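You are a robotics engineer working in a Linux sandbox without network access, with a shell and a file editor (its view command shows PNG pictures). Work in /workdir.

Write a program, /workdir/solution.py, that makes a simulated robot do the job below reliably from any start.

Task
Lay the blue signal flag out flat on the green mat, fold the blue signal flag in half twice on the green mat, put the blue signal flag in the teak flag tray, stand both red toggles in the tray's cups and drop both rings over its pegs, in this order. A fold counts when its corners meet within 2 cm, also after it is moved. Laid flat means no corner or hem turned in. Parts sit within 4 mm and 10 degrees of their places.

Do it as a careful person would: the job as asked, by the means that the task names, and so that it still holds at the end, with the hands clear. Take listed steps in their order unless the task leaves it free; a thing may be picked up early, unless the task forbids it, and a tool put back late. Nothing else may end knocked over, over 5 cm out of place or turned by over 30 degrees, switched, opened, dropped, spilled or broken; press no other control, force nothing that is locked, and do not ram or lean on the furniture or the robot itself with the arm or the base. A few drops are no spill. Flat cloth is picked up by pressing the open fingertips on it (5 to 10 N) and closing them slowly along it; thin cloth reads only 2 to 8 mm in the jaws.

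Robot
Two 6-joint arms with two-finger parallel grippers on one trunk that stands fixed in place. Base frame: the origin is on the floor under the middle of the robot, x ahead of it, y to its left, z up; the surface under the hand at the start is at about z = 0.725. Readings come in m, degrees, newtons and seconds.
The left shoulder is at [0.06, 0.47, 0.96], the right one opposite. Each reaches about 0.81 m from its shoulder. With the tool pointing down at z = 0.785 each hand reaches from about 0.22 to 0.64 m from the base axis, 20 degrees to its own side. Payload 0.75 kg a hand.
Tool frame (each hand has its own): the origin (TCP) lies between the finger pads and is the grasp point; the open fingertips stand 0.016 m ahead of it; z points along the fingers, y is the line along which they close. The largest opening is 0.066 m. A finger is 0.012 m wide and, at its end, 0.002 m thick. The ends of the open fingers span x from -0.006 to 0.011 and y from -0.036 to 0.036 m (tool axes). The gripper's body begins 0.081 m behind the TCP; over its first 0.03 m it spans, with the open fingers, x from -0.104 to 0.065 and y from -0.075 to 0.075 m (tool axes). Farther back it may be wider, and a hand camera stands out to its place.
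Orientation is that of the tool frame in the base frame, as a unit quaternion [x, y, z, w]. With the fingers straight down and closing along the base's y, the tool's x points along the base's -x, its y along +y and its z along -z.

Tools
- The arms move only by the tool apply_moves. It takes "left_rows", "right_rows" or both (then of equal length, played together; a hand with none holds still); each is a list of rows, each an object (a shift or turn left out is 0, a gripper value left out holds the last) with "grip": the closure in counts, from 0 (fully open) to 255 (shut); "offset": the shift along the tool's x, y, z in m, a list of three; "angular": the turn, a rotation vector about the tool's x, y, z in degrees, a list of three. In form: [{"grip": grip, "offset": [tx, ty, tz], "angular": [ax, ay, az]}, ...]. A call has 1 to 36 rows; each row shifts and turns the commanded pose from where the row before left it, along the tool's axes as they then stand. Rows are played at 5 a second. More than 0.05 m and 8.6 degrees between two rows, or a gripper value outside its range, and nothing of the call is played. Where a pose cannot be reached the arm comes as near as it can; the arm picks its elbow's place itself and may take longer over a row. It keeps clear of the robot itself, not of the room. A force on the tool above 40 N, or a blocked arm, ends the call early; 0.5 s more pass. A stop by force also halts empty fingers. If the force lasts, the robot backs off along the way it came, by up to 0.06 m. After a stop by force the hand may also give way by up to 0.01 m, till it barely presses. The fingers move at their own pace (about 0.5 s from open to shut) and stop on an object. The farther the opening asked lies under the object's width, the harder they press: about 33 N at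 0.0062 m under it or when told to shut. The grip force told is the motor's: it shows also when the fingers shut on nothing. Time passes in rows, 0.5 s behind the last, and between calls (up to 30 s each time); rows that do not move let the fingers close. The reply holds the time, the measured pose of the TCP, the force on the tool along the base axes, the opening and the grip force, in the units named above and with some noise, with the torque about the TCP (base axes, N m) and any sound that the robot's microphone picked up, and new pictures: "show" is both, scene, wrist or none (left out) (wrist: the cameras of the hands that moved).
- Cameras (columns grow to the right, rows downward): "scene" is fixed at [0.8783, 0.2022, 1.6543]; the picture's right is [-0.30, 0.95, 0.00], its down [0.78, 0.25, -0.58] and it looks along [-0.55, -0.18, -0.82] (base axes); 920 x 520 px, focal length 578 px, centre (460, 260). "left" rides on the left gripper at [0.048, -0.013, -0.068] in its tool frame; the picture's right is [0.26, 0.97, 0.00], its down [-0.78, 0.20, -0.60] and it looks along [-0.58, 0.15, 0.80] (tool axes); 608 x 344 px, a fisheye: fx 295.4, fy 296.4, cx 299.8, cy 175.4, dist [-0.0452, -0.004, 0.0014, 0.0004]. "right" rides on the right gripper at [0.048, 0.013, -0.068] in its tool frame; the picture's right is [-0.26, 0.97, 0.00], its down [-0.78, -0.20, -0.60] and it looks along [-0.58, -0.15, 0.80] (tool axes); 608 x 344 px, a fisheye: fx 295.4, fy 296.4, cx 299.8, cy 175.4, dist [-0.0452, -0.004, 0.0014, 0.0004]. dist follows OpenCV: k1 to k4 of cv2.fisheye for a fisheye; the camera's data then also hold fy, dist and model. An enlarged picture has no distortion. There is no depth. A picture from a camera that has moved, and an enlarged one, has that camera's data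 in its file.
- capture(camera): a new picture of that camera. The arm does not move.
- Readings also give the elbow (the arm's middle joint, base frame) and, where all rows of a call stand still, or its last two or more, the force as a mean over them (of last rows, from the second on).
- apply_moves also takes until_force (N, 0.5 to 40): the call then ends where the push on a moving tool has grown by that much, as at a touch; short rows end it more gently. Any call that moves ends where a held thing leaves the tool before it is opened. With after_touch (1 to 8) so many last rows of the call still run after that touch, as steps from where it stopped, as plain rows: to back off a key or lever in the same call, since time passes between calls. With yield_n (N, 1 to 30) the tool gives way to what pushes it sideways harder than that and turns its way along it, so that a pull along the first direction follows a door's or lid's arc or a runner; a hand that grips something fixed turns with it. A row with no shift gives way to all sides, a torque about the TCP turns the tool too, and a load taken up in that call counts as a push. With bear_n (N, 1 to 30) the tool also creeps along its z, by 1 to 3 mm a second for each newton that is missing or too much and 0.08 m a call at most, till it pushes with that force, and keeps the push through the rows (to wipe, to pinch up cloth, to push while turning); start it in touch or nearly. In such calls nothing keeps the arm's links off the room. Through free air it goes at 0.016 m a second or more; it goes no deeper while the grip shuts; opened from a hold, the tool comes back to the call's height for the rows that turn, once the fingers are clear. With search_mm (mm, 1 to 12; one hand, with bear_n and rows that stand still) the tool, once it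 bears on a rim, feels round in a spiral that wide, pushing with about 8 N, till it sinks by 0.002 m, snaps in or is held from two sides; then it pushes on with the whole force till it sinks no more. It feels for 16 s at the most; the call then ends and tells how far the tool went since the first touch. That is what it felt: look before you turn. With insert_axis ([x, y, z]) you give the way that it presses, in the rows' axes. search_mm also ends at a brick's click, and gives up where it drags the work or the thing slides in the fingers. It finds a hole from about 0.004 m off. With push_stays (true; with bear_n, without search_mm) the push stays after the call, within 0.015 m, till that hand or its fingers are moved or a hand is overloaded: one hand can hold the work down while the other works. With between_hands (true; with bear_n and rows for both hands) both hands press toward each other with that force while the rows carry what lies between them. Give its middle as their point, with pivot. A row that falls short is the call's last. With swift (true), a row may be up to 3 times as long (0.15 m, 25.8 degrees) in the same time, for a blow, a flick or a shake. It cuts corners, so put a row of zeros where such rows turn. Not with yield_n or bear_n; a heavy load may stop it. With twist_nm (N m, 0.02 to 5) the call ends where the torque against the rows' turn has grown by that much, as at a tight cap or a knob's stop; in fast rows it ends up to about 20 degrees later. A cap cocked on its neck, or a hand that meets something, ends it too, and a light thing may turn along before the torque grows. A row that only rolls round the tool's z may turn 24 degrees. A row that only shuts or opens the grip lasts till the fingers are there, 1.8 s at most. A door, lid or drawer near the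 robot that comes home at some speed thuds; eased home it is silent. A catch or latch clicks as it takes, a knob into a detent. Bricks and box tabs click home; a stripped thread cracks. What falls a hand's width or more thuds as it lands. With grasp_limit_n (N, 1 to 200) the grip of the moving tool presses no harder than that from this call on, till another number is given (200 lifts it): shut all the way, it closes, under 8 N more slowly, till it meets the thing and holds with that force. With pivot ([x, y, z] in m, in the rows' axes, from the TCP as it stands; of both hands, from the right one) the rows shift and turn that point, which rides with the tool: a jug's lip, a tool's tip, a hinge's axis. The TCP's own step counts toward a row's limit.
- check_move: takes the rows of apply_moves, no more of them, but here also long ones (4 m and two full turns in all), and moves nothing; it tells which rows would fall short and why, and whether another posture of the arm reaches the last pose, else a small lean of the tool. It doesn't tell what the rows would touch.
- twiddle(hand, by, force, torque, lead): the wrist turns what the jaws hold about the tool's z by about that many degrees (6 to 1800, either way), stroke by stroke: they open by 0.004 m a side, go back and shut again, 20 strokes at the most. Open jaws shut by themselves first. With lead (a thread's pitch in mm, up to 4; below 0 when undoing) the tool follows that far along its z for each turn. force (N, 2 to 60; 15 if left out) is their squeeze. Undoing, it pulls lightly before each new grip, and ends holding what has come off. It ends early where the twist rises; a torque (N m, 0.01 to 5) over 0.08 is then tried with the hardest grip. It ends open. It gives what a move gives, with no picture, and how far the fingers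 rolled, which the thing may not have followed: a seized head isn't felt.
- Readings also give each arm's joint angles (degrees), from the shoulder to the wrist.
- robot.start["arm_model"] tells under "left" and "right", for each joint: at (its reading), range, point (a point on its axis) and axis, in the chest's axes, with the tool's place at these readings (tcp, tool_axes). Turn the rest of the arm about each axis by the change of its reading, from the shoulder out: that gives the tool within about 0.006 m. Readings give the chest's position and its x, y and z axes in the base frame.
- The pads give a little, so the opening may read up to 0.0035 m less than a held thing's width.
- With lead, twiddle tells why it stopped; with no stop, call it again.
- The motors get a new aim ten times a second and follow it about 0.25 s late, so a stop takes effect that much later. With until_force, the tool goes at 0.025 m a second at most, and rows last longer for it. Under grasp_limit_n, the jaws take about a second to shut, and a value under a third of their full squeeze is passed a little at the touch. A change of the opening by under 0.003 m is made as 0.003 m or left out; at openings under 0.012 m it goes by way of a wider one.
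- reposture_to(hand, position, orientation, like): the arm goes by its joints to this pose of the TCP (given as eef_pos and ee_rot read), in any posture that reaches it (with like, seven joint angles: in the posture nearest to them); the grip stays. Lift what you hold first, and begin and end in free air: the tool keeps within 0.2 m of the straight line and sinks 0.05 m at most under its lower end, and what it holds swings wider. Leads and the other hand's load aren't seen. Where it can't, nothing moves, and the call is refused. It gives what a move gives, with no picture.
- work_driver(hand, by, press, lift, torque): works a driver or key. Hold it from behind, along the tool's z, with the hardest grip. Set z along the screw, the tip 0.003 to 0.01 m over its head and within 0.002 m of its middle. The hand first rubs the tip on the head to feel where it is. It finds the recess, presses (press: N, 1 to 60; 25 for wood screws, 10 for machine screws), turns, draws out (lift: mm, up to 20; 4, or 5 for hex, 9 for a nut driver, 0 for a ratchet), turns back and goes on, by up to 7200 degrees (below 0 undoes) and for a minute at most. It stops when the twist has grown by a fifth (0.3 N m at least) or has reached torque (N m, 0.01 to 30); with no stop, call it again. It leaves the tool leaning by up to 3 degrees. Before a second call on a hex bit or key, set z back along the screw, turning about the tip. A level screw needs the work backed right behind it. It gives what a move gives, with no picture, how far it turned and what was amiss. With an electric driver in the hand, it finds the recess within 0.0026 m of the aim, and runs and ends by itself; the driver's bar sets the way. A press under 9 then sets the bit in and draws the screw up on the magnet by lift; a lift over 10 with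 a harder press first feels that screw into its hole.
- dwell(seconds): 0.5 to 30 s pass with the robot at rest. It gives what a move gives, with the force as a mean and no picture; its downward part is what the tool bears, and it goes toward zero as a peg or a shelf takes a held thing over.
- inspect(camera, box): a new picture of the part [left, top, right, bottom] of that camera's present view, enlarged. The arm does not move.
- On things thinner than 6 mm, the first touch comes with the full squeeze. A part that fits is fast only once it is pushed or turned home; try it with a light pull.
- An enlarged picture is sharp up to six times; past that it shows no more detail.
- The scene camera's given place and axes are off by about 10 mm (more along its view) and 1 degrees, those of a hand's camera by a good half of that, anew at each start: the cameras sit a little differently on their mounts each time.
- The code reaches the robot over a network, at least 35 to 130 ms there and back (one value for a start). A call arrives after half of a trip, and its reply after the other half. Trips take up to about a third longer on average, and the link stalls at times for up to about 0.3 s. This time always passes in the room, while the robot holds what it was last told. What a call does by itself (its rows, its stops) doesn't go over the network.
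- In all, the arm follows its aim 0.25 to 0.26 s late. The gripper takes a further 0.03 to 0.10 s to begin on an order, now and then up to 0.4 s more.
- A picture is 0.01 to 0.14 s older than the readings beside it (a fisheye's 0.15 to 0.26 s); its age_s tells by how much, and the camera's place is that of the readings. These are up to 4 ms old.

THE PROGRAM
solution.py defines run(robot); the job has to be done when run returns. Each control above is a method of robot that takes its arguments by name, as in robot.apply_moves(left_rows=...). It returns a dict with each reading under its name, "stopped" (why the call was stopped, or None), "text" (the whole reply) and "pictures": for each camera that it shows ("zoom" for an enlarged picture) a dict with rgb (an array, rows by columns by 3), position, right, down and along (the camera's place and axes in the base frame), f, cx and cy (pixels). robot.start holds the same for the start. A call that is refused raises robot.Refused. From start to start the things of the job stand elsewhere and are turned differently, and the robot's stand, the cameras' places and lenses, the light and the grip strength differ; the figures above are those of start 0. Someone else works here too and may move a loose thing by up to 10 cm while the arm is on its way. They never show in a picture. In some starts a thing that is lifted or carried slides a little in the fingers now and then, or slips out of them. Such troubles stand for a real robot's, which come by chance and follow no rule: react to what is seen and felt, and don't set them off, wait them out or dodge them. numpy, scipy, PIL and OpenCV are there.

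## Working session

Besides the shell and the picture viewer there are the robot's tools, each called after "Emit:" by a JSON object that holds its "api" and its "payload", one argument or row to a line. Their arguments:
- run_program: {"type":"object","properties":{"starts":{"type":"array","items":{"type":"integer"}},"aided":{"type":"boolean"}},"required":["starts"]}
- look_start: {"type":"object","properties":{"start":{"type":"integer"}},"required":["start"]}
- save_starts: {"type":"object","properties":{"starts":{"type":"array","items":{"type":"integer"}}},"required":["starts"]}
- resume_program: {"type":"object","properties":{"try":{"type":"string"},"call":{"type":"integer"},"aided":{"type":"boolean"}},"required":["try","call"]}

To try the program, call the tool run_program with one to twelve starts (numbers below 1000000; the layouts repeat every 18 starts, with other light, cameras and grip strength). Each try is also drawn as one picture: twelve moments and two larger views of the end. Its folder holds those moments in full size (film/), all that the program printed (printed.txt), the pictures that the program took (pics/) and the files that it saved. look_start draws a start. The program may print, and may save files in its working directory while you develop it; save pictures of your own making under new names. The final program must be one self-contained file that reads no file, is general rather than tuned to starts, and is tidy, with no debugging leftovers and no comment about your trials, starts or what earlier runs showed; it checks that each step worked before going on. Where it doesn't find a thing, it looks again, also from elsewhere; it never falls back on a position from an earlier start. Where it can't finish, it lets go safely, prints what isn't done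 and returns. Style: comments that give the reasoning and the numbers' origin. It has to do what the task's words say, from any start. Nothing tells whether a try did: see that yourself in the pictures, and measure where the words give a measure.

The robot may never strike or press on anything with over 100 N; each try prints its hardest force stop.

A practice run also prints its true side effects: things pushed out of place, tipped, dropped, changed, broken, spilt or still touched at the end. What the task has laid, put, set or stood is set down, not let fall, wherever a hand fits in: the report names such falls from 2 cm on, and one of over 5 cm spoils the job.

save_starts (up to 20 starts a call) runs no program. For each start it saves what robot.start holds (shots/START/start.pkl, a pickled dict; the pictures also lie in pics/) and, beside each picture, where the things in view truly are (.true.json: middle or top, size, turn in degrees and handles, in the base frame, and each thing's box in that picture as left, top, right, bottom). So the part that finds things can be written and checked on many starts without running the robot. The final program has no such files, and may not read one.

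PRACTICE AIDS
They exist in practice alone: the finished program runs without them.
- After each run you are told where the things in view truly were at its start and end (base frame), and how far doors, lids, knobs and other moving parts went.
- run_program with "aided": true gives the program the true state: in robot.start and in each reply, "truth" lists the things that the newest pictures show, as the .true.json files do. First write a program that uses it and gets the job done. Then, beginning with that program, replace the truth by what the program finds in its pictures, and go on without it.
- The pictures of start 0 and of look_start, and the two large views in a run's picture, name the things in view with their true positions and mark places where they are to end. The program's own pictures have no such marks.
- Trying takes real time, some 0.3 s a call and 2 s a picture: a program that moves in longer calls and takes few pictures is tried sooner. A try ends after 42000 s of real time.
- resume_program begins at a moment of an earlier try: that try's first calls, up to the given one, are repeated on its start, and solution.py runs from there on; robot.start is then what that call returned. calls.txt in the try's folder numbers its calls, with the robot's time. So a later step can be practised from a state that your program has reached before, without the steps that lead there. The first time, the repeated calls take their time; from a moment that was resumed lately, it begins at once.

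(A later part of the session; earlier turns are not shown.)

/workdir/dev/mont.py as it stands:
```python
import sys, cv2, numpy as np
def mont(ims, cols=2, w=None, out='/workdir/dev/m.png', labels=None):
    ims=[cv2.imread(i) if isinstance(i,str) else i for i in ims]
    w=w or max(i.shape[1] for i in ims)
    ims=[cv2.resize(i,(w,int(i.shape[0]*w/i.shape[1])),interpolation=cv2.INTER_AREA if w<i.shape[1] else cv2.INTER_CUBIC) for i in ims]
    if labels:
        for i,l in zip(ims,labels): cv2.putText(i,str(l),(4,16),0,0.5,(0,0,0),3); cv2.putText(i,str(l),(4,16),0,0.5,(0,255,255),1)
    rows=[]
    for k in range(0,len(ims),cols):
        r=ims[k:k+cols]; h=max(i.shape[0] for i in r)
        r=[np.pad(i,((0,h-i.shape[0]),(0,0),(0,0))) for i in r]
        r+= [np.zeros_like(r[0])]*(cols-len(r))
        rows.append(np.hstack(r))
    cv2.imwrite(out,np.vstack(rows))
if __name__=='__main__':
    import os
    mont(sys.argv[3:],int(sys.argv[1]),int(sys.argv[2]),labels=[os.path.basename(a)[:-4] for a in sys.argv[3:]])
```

```bash
cd /workdir; for s in 216 217 218 219 220 221 222 223 224 228 230 232; do d=runs/039_start$s; echo "== $s $(grep -h '^mode' $d/log.txt | sed 's/.*back/back/') $(grep -h '^P free' $d/log.txt | cut -c14-63) $(grep -h -E 'gathered|EAR' $d/log.txt|tr '\n' ' ')"; grep -h -E '^Q (shut|hang|FOLD2)' $d/log.txt | awk '{print "   ",$2,$5,$8,$12}'; grep -h -E 'STOP|TROUB' $d/log.txt|cut -c1-100; done; cat runs/039_start*/log.txt | grep DRAG | sort | tr -d ','
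```

```text
== 216 back=0.045 swing=now kink=0 3 L short/in/z [2, 6] [11, 15] R [8, -1] [0, 0] at EAR [0, 16]    gathered [-4, -31, 0] 
    shut 299 [[5,151,13],[1,-147,0],[-6,-148,0],[1,143,17]] 0.759
    hang 81 [[-8,15,51],[-4,-5,46],[19,-44,65],[-8,33,70]] 0.949
    FOLD2 46 [[2,2,13],[-17,16,6],[18,-13,1],[-2,-5,15]] 0.761
== 217 back=0.06 swing=now kink=0  L short/in/z [0, 14] [2, 16] R [1, -1] [0, 0] at     gathered [-5, -32, 0] 
    shut 298 [[-1,153,4],[3,-143,0],[2,-145,0],[-3,134,23]] 0.752
    hang 73 [[5,14,50],[-3,-9,37],[-3,-35,35],[1,30,68]] 0.942
    FOLD2 63 [[10,12,2],[-12,26,5],[-9,-37,0],[9,-1,15]] 0.753
== 218 back=0.08 swing=now kink=0  L short/in/z [-2, 9] [3, 19] R [1, 0] [0, 1] at [    gathered [0, -30, 0] 
    shut 316 [[-5,159,3],[5,-156,0],[5,-157,1],[-5,153,17]] 0.754
    hang 53 [[-5,-4,37],[-6,1,27],[13,-24,42],[-1,28,49]] 0.936
    FOLD2 28 [[3,-2,5],[-10,15,8],[7,-3,1],[1,-9,17]] 0.763
== 219 back=0.045 swing=fast kink=0  L short/in/z [-5, 11] [3, 12] R [3, -7] [0, 0] at    gathered [-3, -33, 0] 
    shut 288 [[-8,145,3],[8,-138,0],[10,-142,0],[-10,136,13]] 0.761
    hang 66 [[-8,2,55],[-1,1,48],[13,-32,51],[-5,28,73]] 0.952
    FOLD2 20 [[-1,-2,6],[-8,8,6],[10,2,0],[-2,-7,12]] 0.763
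== 220 back=0.06 swing=fast kink=0  L short/in/z [7, 2] [3, 10] R [-2, 3] [0, 0] at [ EAR [0, 10]    gathered [-1, -34, 0] 
    shut 291 [[14,146,3],[-11,-144,0],[-9,-142,0],[5,140,16]] 0.754
    hang 50 [[1,6,52],[-4,5,35],[10,-28,43],[-5,17,59]] 0.94
    FOLD2 21 [[3,-6,5],[-5,12,12],[8,3,0],[-6,-8,12]] 0.753
== 221 back=0.08 swing=fast kink=0  L short/in/z [-6, 7] [2, 13] R [-25, -18] [0, 0]     gathered [-4, -32, 0] 
    shut 315 [[-1,154,2],[-14,-143,0],[11,-161,0],[4,150,12]] 0.763
    hang 59 [[-9,6,35],[-13,1,49],[22,-31,37],[-1,23,45]] 0.948
    FOLD2 38 [[-6,4,8],[-14,-9,2],[22,3,0],[-4,3,13]] 0.757
== 222 back=0.045 swing=now kink=1  L short/in/z [0, 5] [3, 13] R [-6, 2] [0, 0] at [    gathered [-3, -34, -1] 
    shut 294 [[5,148,3],[-7,-146,0],[-1,-142,0],[3,141,14]] 0.748
    hang 60 [[-2,5,63],[-7,11,44],[12,-35,56],[-5,19,76]] 0.944
    FOLD2 27 [[0,-5,4],[-7,14,12],[13,-2,3],[-5,-7,13]] 0.757
== 223 back=0.06 swing=now kink=1  
TROUBLE no pinch
== 224 back=0.08 swing=now kink=1  L short/in/z [4, 3] [2, 14] R [-8, 2] [0, 0] at [ EAR [2, 10]    gathered [-1, -31, 0] 
    shut 306 [[-4,153,2],[2,-153,0],[10,-151,0],[-9,150,13]] 0.76
    hang 55 [[1,11,45],[-11,2,28],[10,-32,32],[-2,18,51]] 0.944
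    FOLD2 23 [[4,-5,4],[-11,8,11],[8,3,0],[0,-7,12]] 0.772
== 228 back=0.045 swing=fast kink=1  L short/in/z [-2, 8] [3, 16] R [-12, 4] [0, 0] at 
TROUBLE fold 1
== 230 back=0.06 swing=fast kink=1  
TROUBLE the flag does not lie flat
== 232 back=0.08 swing=fast kink=1  L short/in/z [-4, 7] [4, 12] R [-1, -1] [0, 0] at    gathered [-1, -31, 0] 
    shut 301 [[4,153,5],[-8,-148,0],[-1,-145,0],[5,141,17]] 0.75
    hang 84 [[-8,12,35],[-3,8,47],[7,-52,72],[3,30,55]] 0.941
    FOLD2 62 [[-9,20,5],[-9,5,0],[24,-32,1],[-6,9,12]] 0.758
DRAG corner x+ [13 2] 3 [8 7 0] 0 [7 7] 1 [7 6] 2 [7 7]
DRAG corner x+ [15 0] 3 [12 3 -1] 0 [11 3] 1 [11 3] 2 [11 3]
DRAG corner x+ [16 -1] 3 [14 2 -2] 0 [13 1] 1 [13 0] 2 [13 1]
DRAG corner x+ [17 -1] 3 [13 5 -4] 0 [12 1] 1 [12 1] 2 [16 1]
DRAG corner x+ [17 0] 3 [14 5 0] 0 [14 6] 1 [13 5] 2 [14 5]
DRAG corner x+ [20 -3] 3 [21 -5 -1] 0 [20 -5] 1 [20 -5] 2 [20 -6]
DRAG corner x- [-14 0] 3 [-12 0 0] 0 [-12 0] 1 [-13 -1] 2 [-13 1]
DRAG corner x- [-15 -2] 3 [-17 0 0] 0 [-17 0] 1 [-17 0] 2 [-17 1]
DRAG corner x- [-15 -4] 3 [-10 -11 0] 0 [-9 -11] 1 [-10 -11] 2 [-10 -10]
DRAG corner x- [-16 0] 3 [-12 -5 -1] 0 [-13 -4] 1 [-12 -6] 2 [-12 -4]
DRAG corner x- [-17 1] 3 [-19 0 1] 0 [-20 1] 1 [-19 1] 2 [-20 2]
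DRAG corner y+ [-2 14] 3 [-3 17 0] 0 [-3 17] 1 [-2 17] 2 [-2 17]
DRAG corner y+ [-3 19] 3 [-4 22 0] 0 [-5 22] 1 [-5 23] 2 [-3 23]
DRAG corner y+ [-5 21] 3 [-11 27 0] 0 [-10 26] 1 [-11 25] 2 [-10 27]
DRAG corner y+ [0 15] 3 [3 11 0] 0 [3 11] 1 [3 10] 2 [3 10]
DRAG hem y- [0 -18] 3 [-5 -15 0] 0 [-4 -15] 1 [-5 -15] 2 [-4 -15]
DRAG hem y- [0 -20] 3 [11 -24 -1] 0 [12 -26] 1 [14 -25] 2 [12 -27]
DRAG hem y- [1 -13] 3 [-5 -8 -1] 0 [-4 -8] 1 [-5 -8] 2 [-4 -8]
DRAG hem y- [1 -15] 3 [-2 -12 0] 0 [-2 -11] 1 [-2 -11] 2 [-2 -12]
DRAG hem y- [2 -18] 3 [2 -18 0] 0 [3 -18] 1 [3 -18] 2 [2 -18]
DRAG mid y- [-1 -13] 3 [-4 -7 1] 0 [-4 -7] 1 [-3 -7] 2 [-3 -7]
DRAG mid y- [-1 -18] 3 [-7 -9 -1] 0 [-7 -9] 1 [-7 -10] 2 [-7 -10]
DRAG mid y- [0 -13] 3 [-4 -6 0] 0 [-4 -6] 1 [-4 -6] 2 [-5 -6]
DRAG mid y- [1 -20] 3 [4 -27 1] 0 [3 -26] 1 [4 -27] 2 [4 -26]
DRAG mid y- [2 -21] 3 [-1 -20 2] 0 [-1 -19] 1 [-1 -19] 2 [0 -18]
DRAG roll x+ [14 3] 3 [12 1 3] 0 [11 2] 1 [12 2] 2 [12 1]
DRAG roll x+ [15 -3] 3 [15 -12 1] 0 [15 -13] 1 [17 -12] 2 [17 -14]
DRAG roll x+ [17 -4] 3 [19 -17 1] 0 [19 -18] 1 [20 -16] 2 [18 -18]
DRAG roll x+ [18 -2] 3 [12 -9 -1] 0 [11 -8] 1 [9 -7] 2 [7 -8]
DRAG roll x+ [18 -5] 3 [19 -9 0] 0 [19 -9] 1 [19 -9] 2 [20 -10]
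DRAG roll x- [-10 3] 3 [-1 0 0] 0 [0 0] 1 [0 0] 2 [1 -1]
DRAG roll x- [-14 -2] 3 [1 0 0] 0 [0 0] 1 [0 0] 2 [0 0]
DRAG roll x- [-15 2] 3 [-14 4 0] 0 [-14 3] 1 [-15 3] 2 [-14 3]
DRAG roll x- [-18 -1] 3 [-19 12 2] 0 [-15 8] 1 [-12 6] 2 [-10 8]
DRAG roll x- [-18 1] 3 [-20 1 0] 0 [-20 0] 1 [-20 0] 2 [-19 0]
DRAG roll y+ [-1 12] 3 [0 11 0] 0 [0 10] 1 [1 3] 2 [0 1]
DRAG roll y+ [-1 12] 3 [2 2 0] 0 [3 3] 1 [3 3] 2 [2 3]
DRAG roll y+ [-1 18] 3 [-1 15 0] 0 [1 15] 1 [2 15] 2 [2 13]
DRAG roll y+ [-5 19] 3 [-10 24 1] 0 [-9 24] 1 [-8 24] 2 [-9 23]
DRAG roll y+ [0 13] 3 [2 4 0] 0 [3 2] 1 [3 3] 2 [2 1]
DRAG roll y+ [0 18] 3 [-1 16 0] 0 [0 16] 1 [0 16] 2 [0 15]
DRAG roll y- [0 -16] 3 [-2 -5 0] 0 [-1 -6] 1 [-3 -7] 2 [1 -7]
DRAG roll y- [1 -19] 3 [2 0 1] 0 [2 0] 1 [2 0] 2 [2 -1]
DRAG roll y- [2 -19] 3 [-1 -9 0] 0 [-2 -8] 1 [-2 -10] 2 [-1 -8]
DRAG roll y- [4 -19] 3 [0 0 0] 0 [0 0] 1 [0 0] 2 [0 0]
```

```bash
cd /workdir; python3 dev/mont.py 3 600 runs/039_start{216,217,218,219,220,221,222,224,232}/s*FOLD2z*.jpg
```

```text
(no output)
```

View /workdir/dev/m.png

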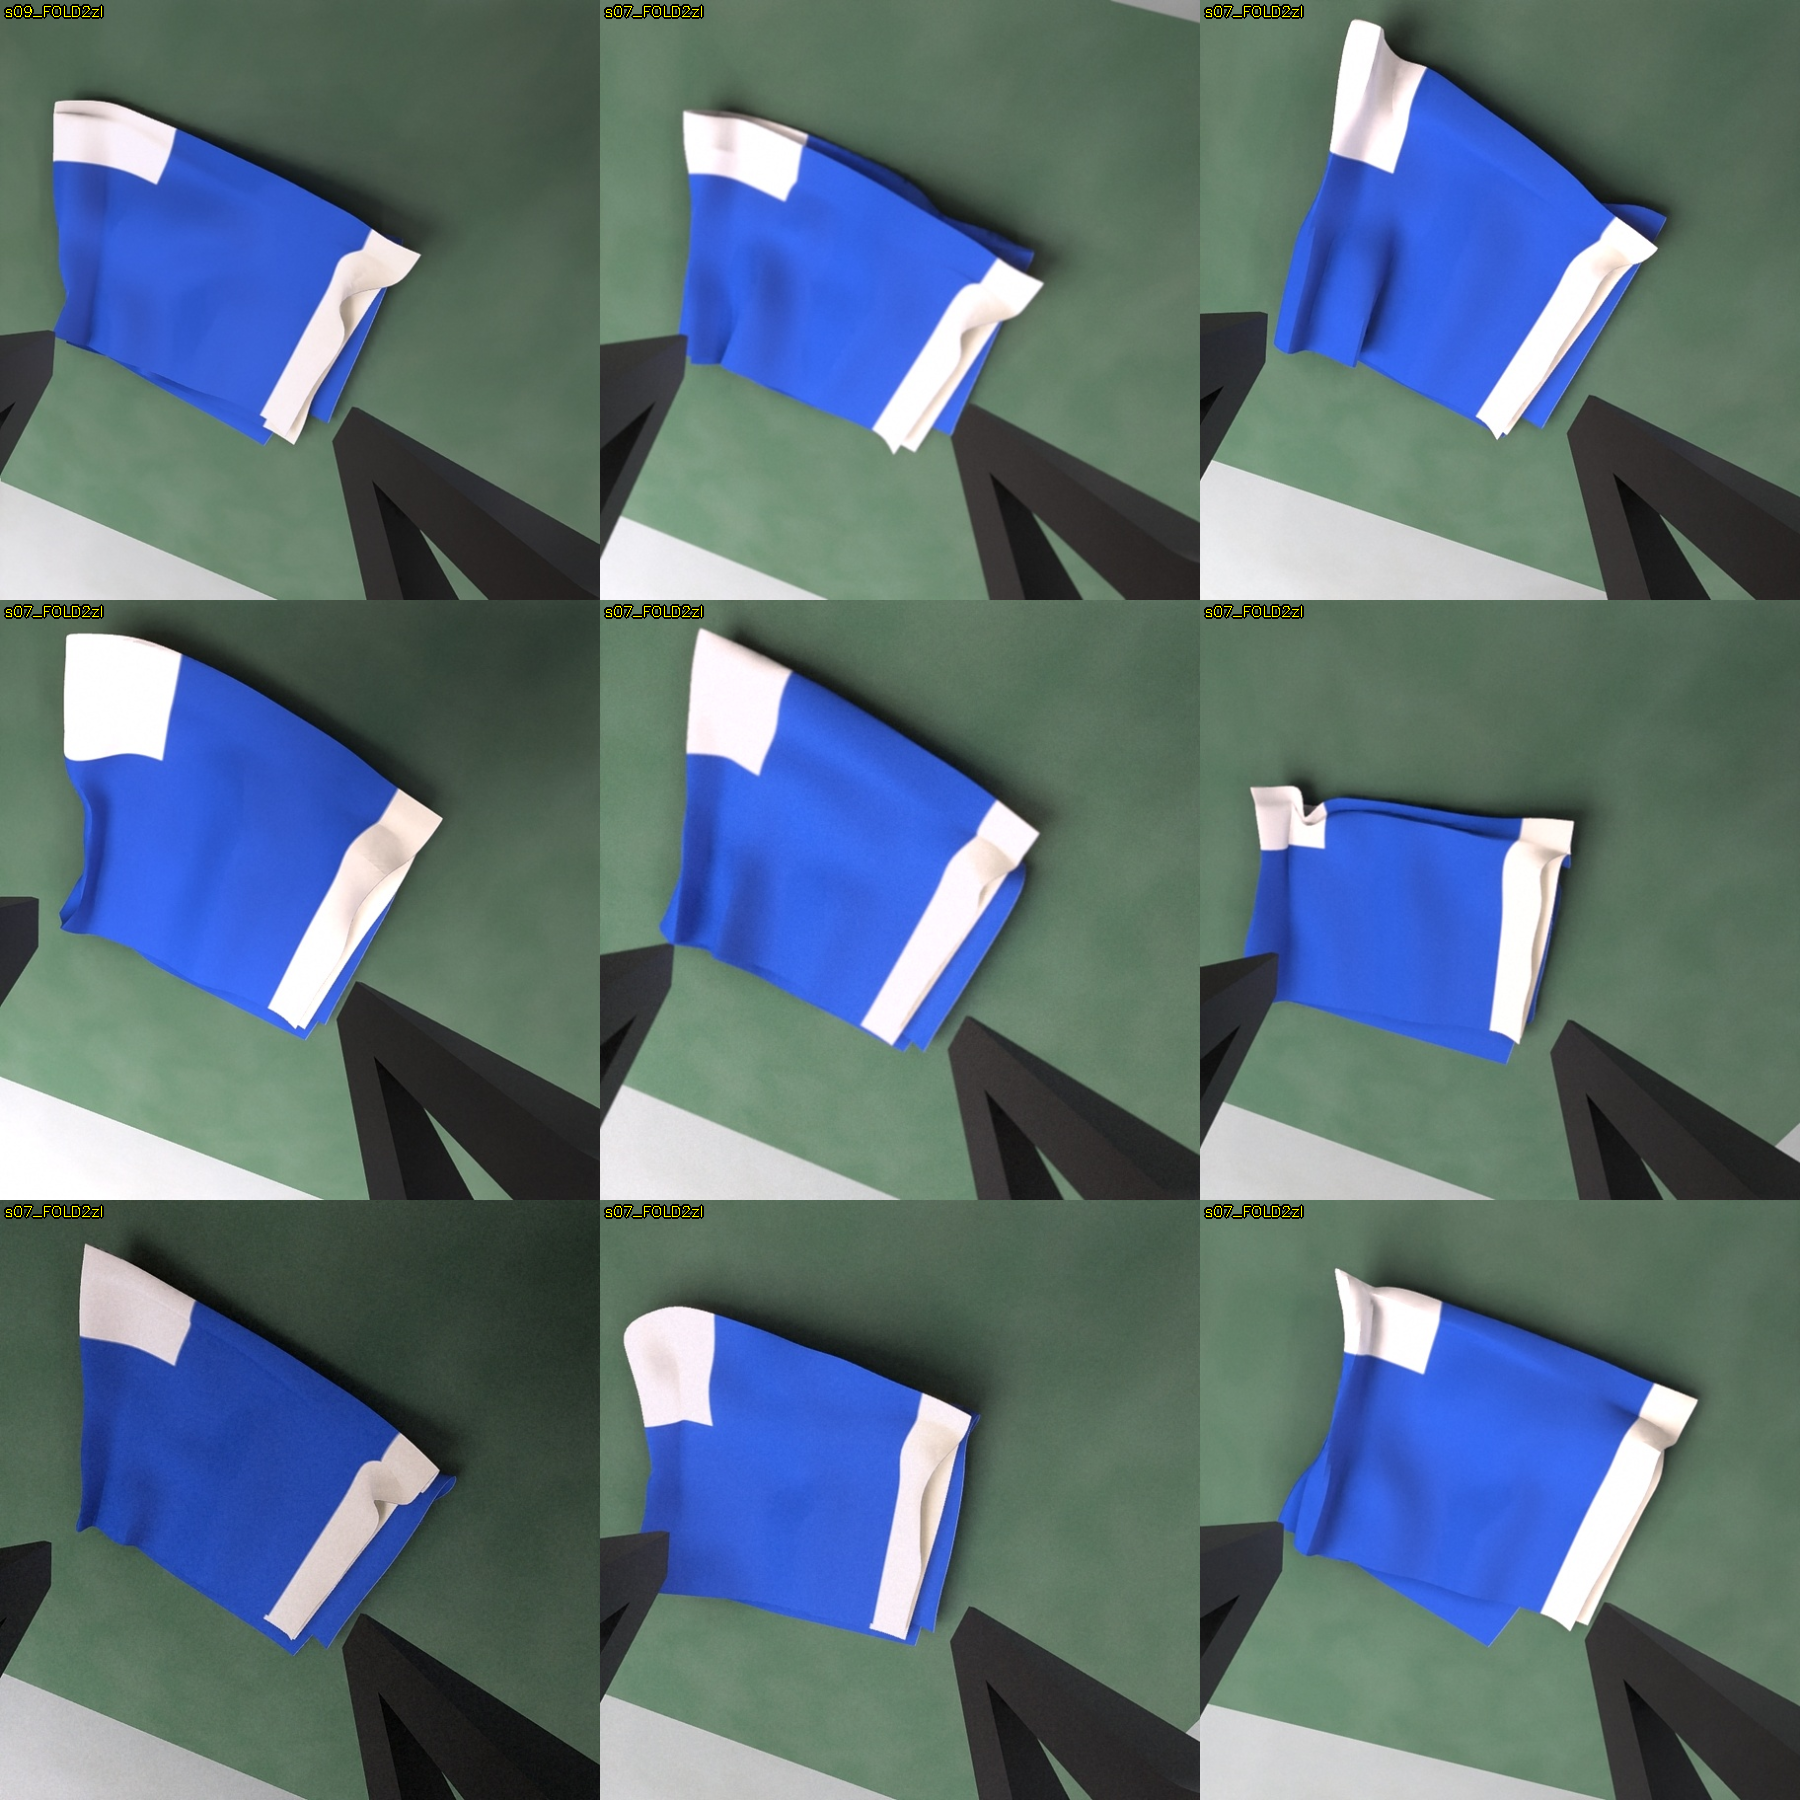

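```bash
cd /workdir; tail -n 9 runs/039_start223/log.txt | cut -c1-170; echo; tail -n 4 runs/039_start228/log.txt | cut -c1-170; echo; grep -E 'S flat|station|STOP' runs/039_start230/log.txt | cut -c1-150; ls runs/039_start230/*.jpg | head -8; python3 dev/mont.py 3 608 $(ls runs/039_start230/s*sides*.jpg | head -6)
```

```text
   V exact [1, 1] [-3, 2] [0, -1] [-5, 4]
S flat=True t35 C [[270,205,0],[266,-169,11],[565,-174,0],[565,189,12]] d03 296 d12 299 MAX 480 open 1.0 top 0.746 
     stroke l -0.01 z0.6 F15 w44.2 | r 0.23 z1.0 F15 w44.2 | 
     stroke l -0.06 z0.6 F16 w37.6 | r -0.03 z0.8 F13 w37.2 | 
     stroke l 0.27 z0.5 F18 w30.4 | r 0.28 z0.8 F11 w30.8 | 
     stroke l -0.02 z0.6 F14 w17.8 | r 0.20 z0.6 F14 w18.2 | 
     stroke l -0.09 z0.6 F13 w1.6 | r 0.12 z0.7 F13 w0.0 | 
PINCH l w1.6 aim [-3, 2, 1] d [108, 121] r w0.0 aim [-1, -3, 1] d [124, 123]
TROUBLE no pinch

PINCH l w1.8 aim [0, 4, 0] d [109, 111] r w1.6 aim [0, -6, 1] d [115, 103]
   plat [91, 91] 
P free    t60 L short/in/z [-2, 8] [3, 16] R [-12, 4] [0, 0] at [444, 254] [404, -123] 0.41 0.743
TROUBLE fold 1

S flat=False t21 C [[326,43,0],[317,-211,11],[617,-203,0],[621,-8,2]] d03 299 d12 300 MAX 381 open 0.63 top 0.755 
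   station 0.135 [1, 125, 0, 181]
S flat=False t35 C [[279,133,0],[282,-237,11],[582,-240,0],[577,135,11]] d03 298 d12 300 MAX 481 open 1.0 top 0.74 
   station 0.07 [-3, 33, 0, 5]
S flat=False t48 C [[296,123,16],[299,-199,10],[570,-252,0],[583,122,11]] d03 287 d12 276 MAX 465 open 0.88 top 0.742 
   station 0.05 [2, 57, 24, 5]
S flat=False t62 C [[301,115,0],[283,-218,7],[548,-255,0],[555,112,11]] d03 254 d12 268 MAX 445 open 0.79 top 0.742 
   station -0.05 [44, 43, 34, 13]
S flat=False t76 C [[324,115,0],[315,-213,7],[578,-250,0],[579,125,10]] d03 255 d12 266 MAX 445 open 0.79 top 0.742 
   station 0.05 [40, 48, 36, 4]
S flat=False t90 C [[300,100,0],[282,-230,6],[525,-262,0],[521,111,10]] d03 221 d12 245 MAX 426 open 0.7 top 0.749 
   station -0.05 [79, 45, 57, 8]
S flat=False t106 C [[361,116,0],[343,-220,6],[584,-250,0],[585,124,11]] d03 224 d12 243 MAX 429 open 0.71 top 0.748 
   station 0.05 [71, 40, 57, 3]
runs/039_start230/s01_trayr.jpg
runs/039_start230/s02_trayr.jpg
runs/039_start230/s03_sidesl.jpg
runs/039_start230/s04_sidesr.jpg
runs/039_start230/s05_sidesl.jpg
runs/039_start230/s06_sidesr.jpg
runs/039_start230/s07_sidesl.jpg
runs/039_start230/s08_sidesr.jpg
```

View /workdir/dev/m.png

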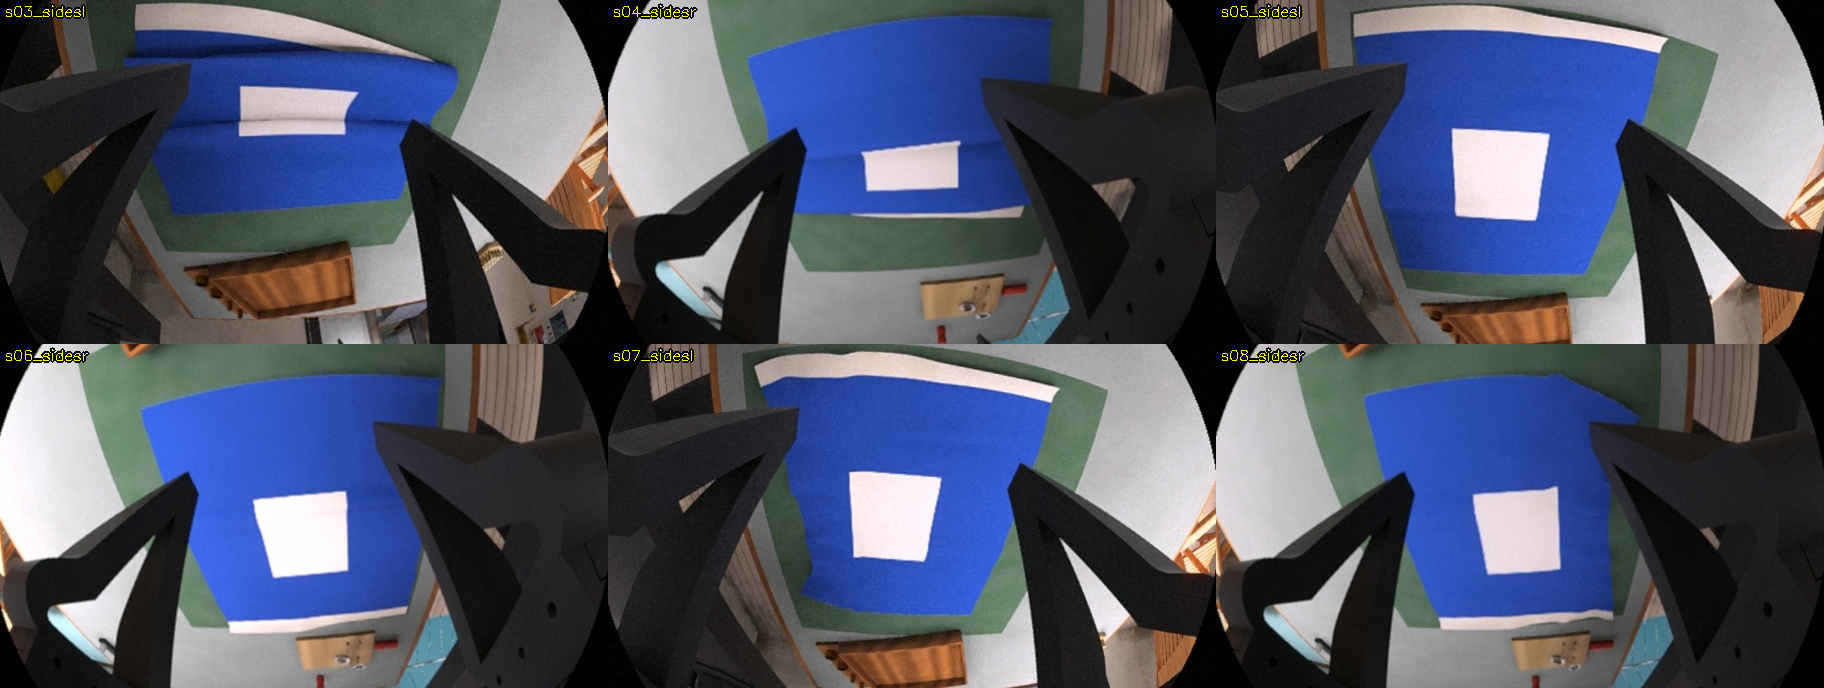

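```bash
cd /workdir; wc -l src/*.py dev/zcommon.py dev/z2.py dev/y10.py dev/devtools.py; cat src/00_head.py src/10_geom.py
```

```text
   18 src/00_head.py
  225 src/10_geom.py
  281 src/20_arm.py
   37 src/25_clear.py
  187 src/30_calib.py
  118 src/40_touch.py
  115 src/45_flag_sight.py
   92 src/46_tray_sight.py
   86 src/50_tray.py
  147 src/60_flag.py
   55 dev/zcommon.py
   81 dev/z2.py
  117 dev/y10.py
   92 dev/devtools.py
 1651 total
"""Spread and fold the signal flag, stow it in the tray, then stow toggles and rings."""
import itertools

import cv2
import numpy as np
from scipy import ndimage
from scipy.optimize import least_squares
from scipy.spatial.transform import Rotation

TABLE = 0.725                      # height of the table top, from the job sheet
MAT = np.array([0.38, 0.46])       # the green mat, measured: depth and width
TIP = 0.016                        # the fingertips stand this far ahead of the TCP
JAW = 0.066                        # largest opening
UP = np.array([0.0, 0.0, 1.0])


class Trouble(Exception):
    """A step did not work and the program has no further way to try it."""
# ---------------------------------------------------------------- geometry

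def unit(v):
    v = np.asarray(v, float)
    return v / (np.linalg.norm(v, axis=-1, keepdims=True) + 1e-12)


def turn(rotvec):
    return cv2.Rodrigues(np.asarray(rotvec, float))[0]


def rotvec(R):
    return Rotation.from_matrix(R).as_rotvec()


def frame(R, p):
    T = np.eye(4)
    T[:3, :3], T[:3, 3] = R, p
    return T


def inverse(T):
    return frame(T[:3, :3].T, -T[:3, :3].T @ T[:3, 3])


def apply(T, points):
    return np.asarray(points, float) @ T[:3, :3].T + T[:3, 3]


def nudge(six):
    """A small rigid motion: rotation vector, then shift."""
    return frame(turn(six[:3]), six[3:])


def shifted(T, shift):
    return frame(T[:3, :3], T[:3, 3] + shift)


def between(A, B, s):
    """The pose a share s of the way from A to B."""
    R = A[:3, :3] @ turn(s * rotvec(A[:3, :3].T @ B[:3, :3]))
    return frame(R, (1 - s) * A[:3, 3] + s * B[:3, 3])


def heading(degrees):
    a = np.radians(degrees)
    return np.array([np.cos(a), np.sin(a), 0.0])


def bearing(v):
    return np.degrees(np.arctan2(v[1], v[0]))


def wrapped(degrees, period=360.0):
    return (degrees + period / 2) % period - period / 2


def at(xy, z):
    return np.array([xy[0], xy[1], z], float)


def attitude(yaw, lean=0.0, roll=0.0):
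    """Tool axes for fingers that point down and lean toward the bearing yaw.

    The jaws close square to that bearing, and the hand camera looks along it.
    """
    fingers_down = np.diag([-1.0, 1.0, -1.0])
    return Rotation.from_euler("ZYX", [yaw, -lean, roll], degrees=True).as_matrix() @ fingers_down


def tips_at(point, R):
    """The tool pose that puts the middle of the fingertips on a point."""
    return frame(R, np.asarray(point, float) - TIP * R[:, 2])


def tips_of(T):
    return T[:3, 3] + TIP * T[:3, 2]


# ---------------------------------------------------------------- pictures

class View:
    """A picture with its lens and the camera's calibrated pose."""

    def __init__(self, picture, owner, joints=None):
        self.rgb = (np.asarray(picture["rgb"]) * owner.balance).astype(np.float32)
        self.focal = np.array([picture["f"], picture.get("fy", picture["f"])])
        self.centre = np.array([picture["cx"], picture["cy"]]) - 0.5
        self.dist = picture["dist"] if picture.get("model") == "fisheye" else None
        u, _, v = np.linalg.svd(np.array([picture[k] for k in ("right", "down", "along")]).T)
        self.told = frame(u @ v, picture["position"])
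        self.owner, self.joints = owner, joints
        self.place()

    def place(self):
        self.pose = self.owner.camera_pose(self.told, self.joints)
        self.eye = self.pose[:3, 3]

    def _bend(self, angle):
        return 1 + sum(k * angle ** (2 * i + 2) for i, k in enumerate(self.dist))

    def own_rays(self, pixels):
        xy = (np.asarray(pixels, float) - self.centre) / self.focal
        if self.dist is None:
            return unit(np.concatenate([xy, np.ones_like(xy[..., :1])], -1))
        angle = bent = np.linalg.norm(xy, axis=-1, keepdims=True)
        for _ in range(8):
            angle = bent / self._bend(angle)
        return np.concatenate([unit(xy) * np.sin(angle), np.cos(angle)], -1)

    def rays(self, pixels):
        return self.own_rays(pixels) @ self.pose[:3, :3].T

    def on_level(self, pixels, z):
        d = self.rays(pixels)
        return self.eye + d * (z - self.eye[2]) / np.minimum(d[..., 2:], -1e-3)

    def pixels(self, points):
        c = apply(inverse(self.pose), points)
        if self.dist is None:
            return c[..., :2] / np.maximum(c[..., 2:], 1e-3) * self.focal + self.centre
        angle = np.arctan2(np.linalg.norm(c[..., :2], axis=-1, keepdims=True), c[..., 2:])
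        return unit(c[..., :2]) * angle * self._bend(angle) * self.focal + self.centre

    def shows(self, points, margin=0):
        p = self.pixels(points)
        size = np.array(self.rgb.shape[1::-1])
        return np.all((p >= margin) & (p <= size - 1 - margin), axis=-1)


class Plan:
    """A picture redrawn as seen from straight above, on the level z."""

    def __init__(self, view, middle, half, z, step=0.001):
        self.step, self.z = step, z
        self.origin = np.asarray(middle[:2], float) - half
        n = np.round(2 * np.broadcast_to(half, 2) / step).astype(int) + 1
        grid = np.stack(np.meshgrid(np.arange(n[0]), np.arange(n[1])), -1)
        self.points = self.world(grid)
        p = view.pixels(self.points).astype(np.float32)
        self.rgb = cv2.remap(view.rgb, p[..., 0], p[..., 1], cv2.INTER_LINEAR)

    def world(self, cells):
        xy = np.asarray(cells, float) * self.step + self.origin
        return np.concatenate([xy, np.full_like(xy[..., :1], self.z)], -1)

    def cells(self, points):
        return (np.asarray(points, float)[..., :2] - self.origin) / self.step


def sample(image, pixels):
    """Bilinear values of an image at pixel positions."""
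    where = [pixels[..., 1], pixels[..., 0]]
    if image.ndim == 2:
        return ndimage.map_coordinates(image, where, order=1, mode="nearest")
    return np.stack([sample(image[..., k], pixels) for k in range(image.shape[2])], -1)


def smooth(rgb, sigma=1.0):
    return cv2.GaussianBlur(rgb.astype(np.float32), (0, 0), sigma)


def edges(grey, least):
    """Sub-pixel edge points of a smooth image, with normals toward the brighter side."""
    gx, gy = cv2.Sobel(grey, cv2.CV_32F, 1, 0) / 8, cv2.Sobel(grey, cv2.CV_32F, 0, 1) / 8
    slope = np.hypot(gx, gy)
    v, u = np.nonzero(slope > least)
    p, n, here = np.c_[u, v].astype(float), unit(np.c_[gx[v, u], gy[v, u]]), slope[v, u]
    a, b = sample(slope, p - n), sample(slope, p + n)
    crest = (here >= a) & (here > b)
    p += n * (0.5 * (a - b) / np.minimum(a + b - 2 * here, -1e-6))[:, None]
    return p[crest], n[crest]


def blobs(mask, least=1):
    """The connected parts of a mask with at least so many pixels, largest first."""
    _, labels, stats, _ = cv2.connectedComponentsWithStats(mask.astype(np.uint8))
    area = stats[:, cv2.CC_STAT_AREA]
    return [labels == i for i in np.argsort(-area) if i > 0 and area[i] >= least]


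def disc(radius):
    return cv2.getStructuringElement(cv2.MORPH_ELLIPSE, (2 * radius + 1, 2 * radius + 1))


def opened(mask, radius):
    return cv2.morphologyEx(mask.astype(np.uint8), cv2.MORPH_OPEN, disc(radius)) > 0


def closed(mask, radius):
    return cv2.morphologyEx(mask.astype(np.uint8), cv2.MORPH_CLOSE, disc(radius)) > 0


def grown(mask, radius):
    return cv2.dilate(mask.astype(np.uint8), disc(radius)) > 0


def channels(rgb):
    return np.moveaxis(np.asarray(rgb, np.float32) + 1, -1, 0)


# Colours are told by ratios of the channels, which hold under any brightness.
def is_green(rgb):
    r, g, b = channels(rgb)
    return (g > 1.15 * r) & (g > 1.08 * b) & (g > 30)


def is_blue(rgb):
    r, g, b = channels(rgb)
    return (b > 1.9 * r) & (b > 1.5 * g) & (b > 40)


def is_red(rgb):
    r, g, b = channels(rgb)
    return (r > 2.0 * g) & (r > 1.8 * b) & (g < 1.45 * b + 6) & (r > 50)


def is_wood(rgb):
    r, g, b = channels(rgb)
    return (r > 1.12 * g) & (g > 1.17 * b) & (r > 1.45 * b) & (r > 35)


def is_brass(rgb):
    r, g, b = channels(rgb)
    return (g > 0.66 * r) & (g < 1.05 * r) & (b < 0.5 * g) & (g > 35)
```

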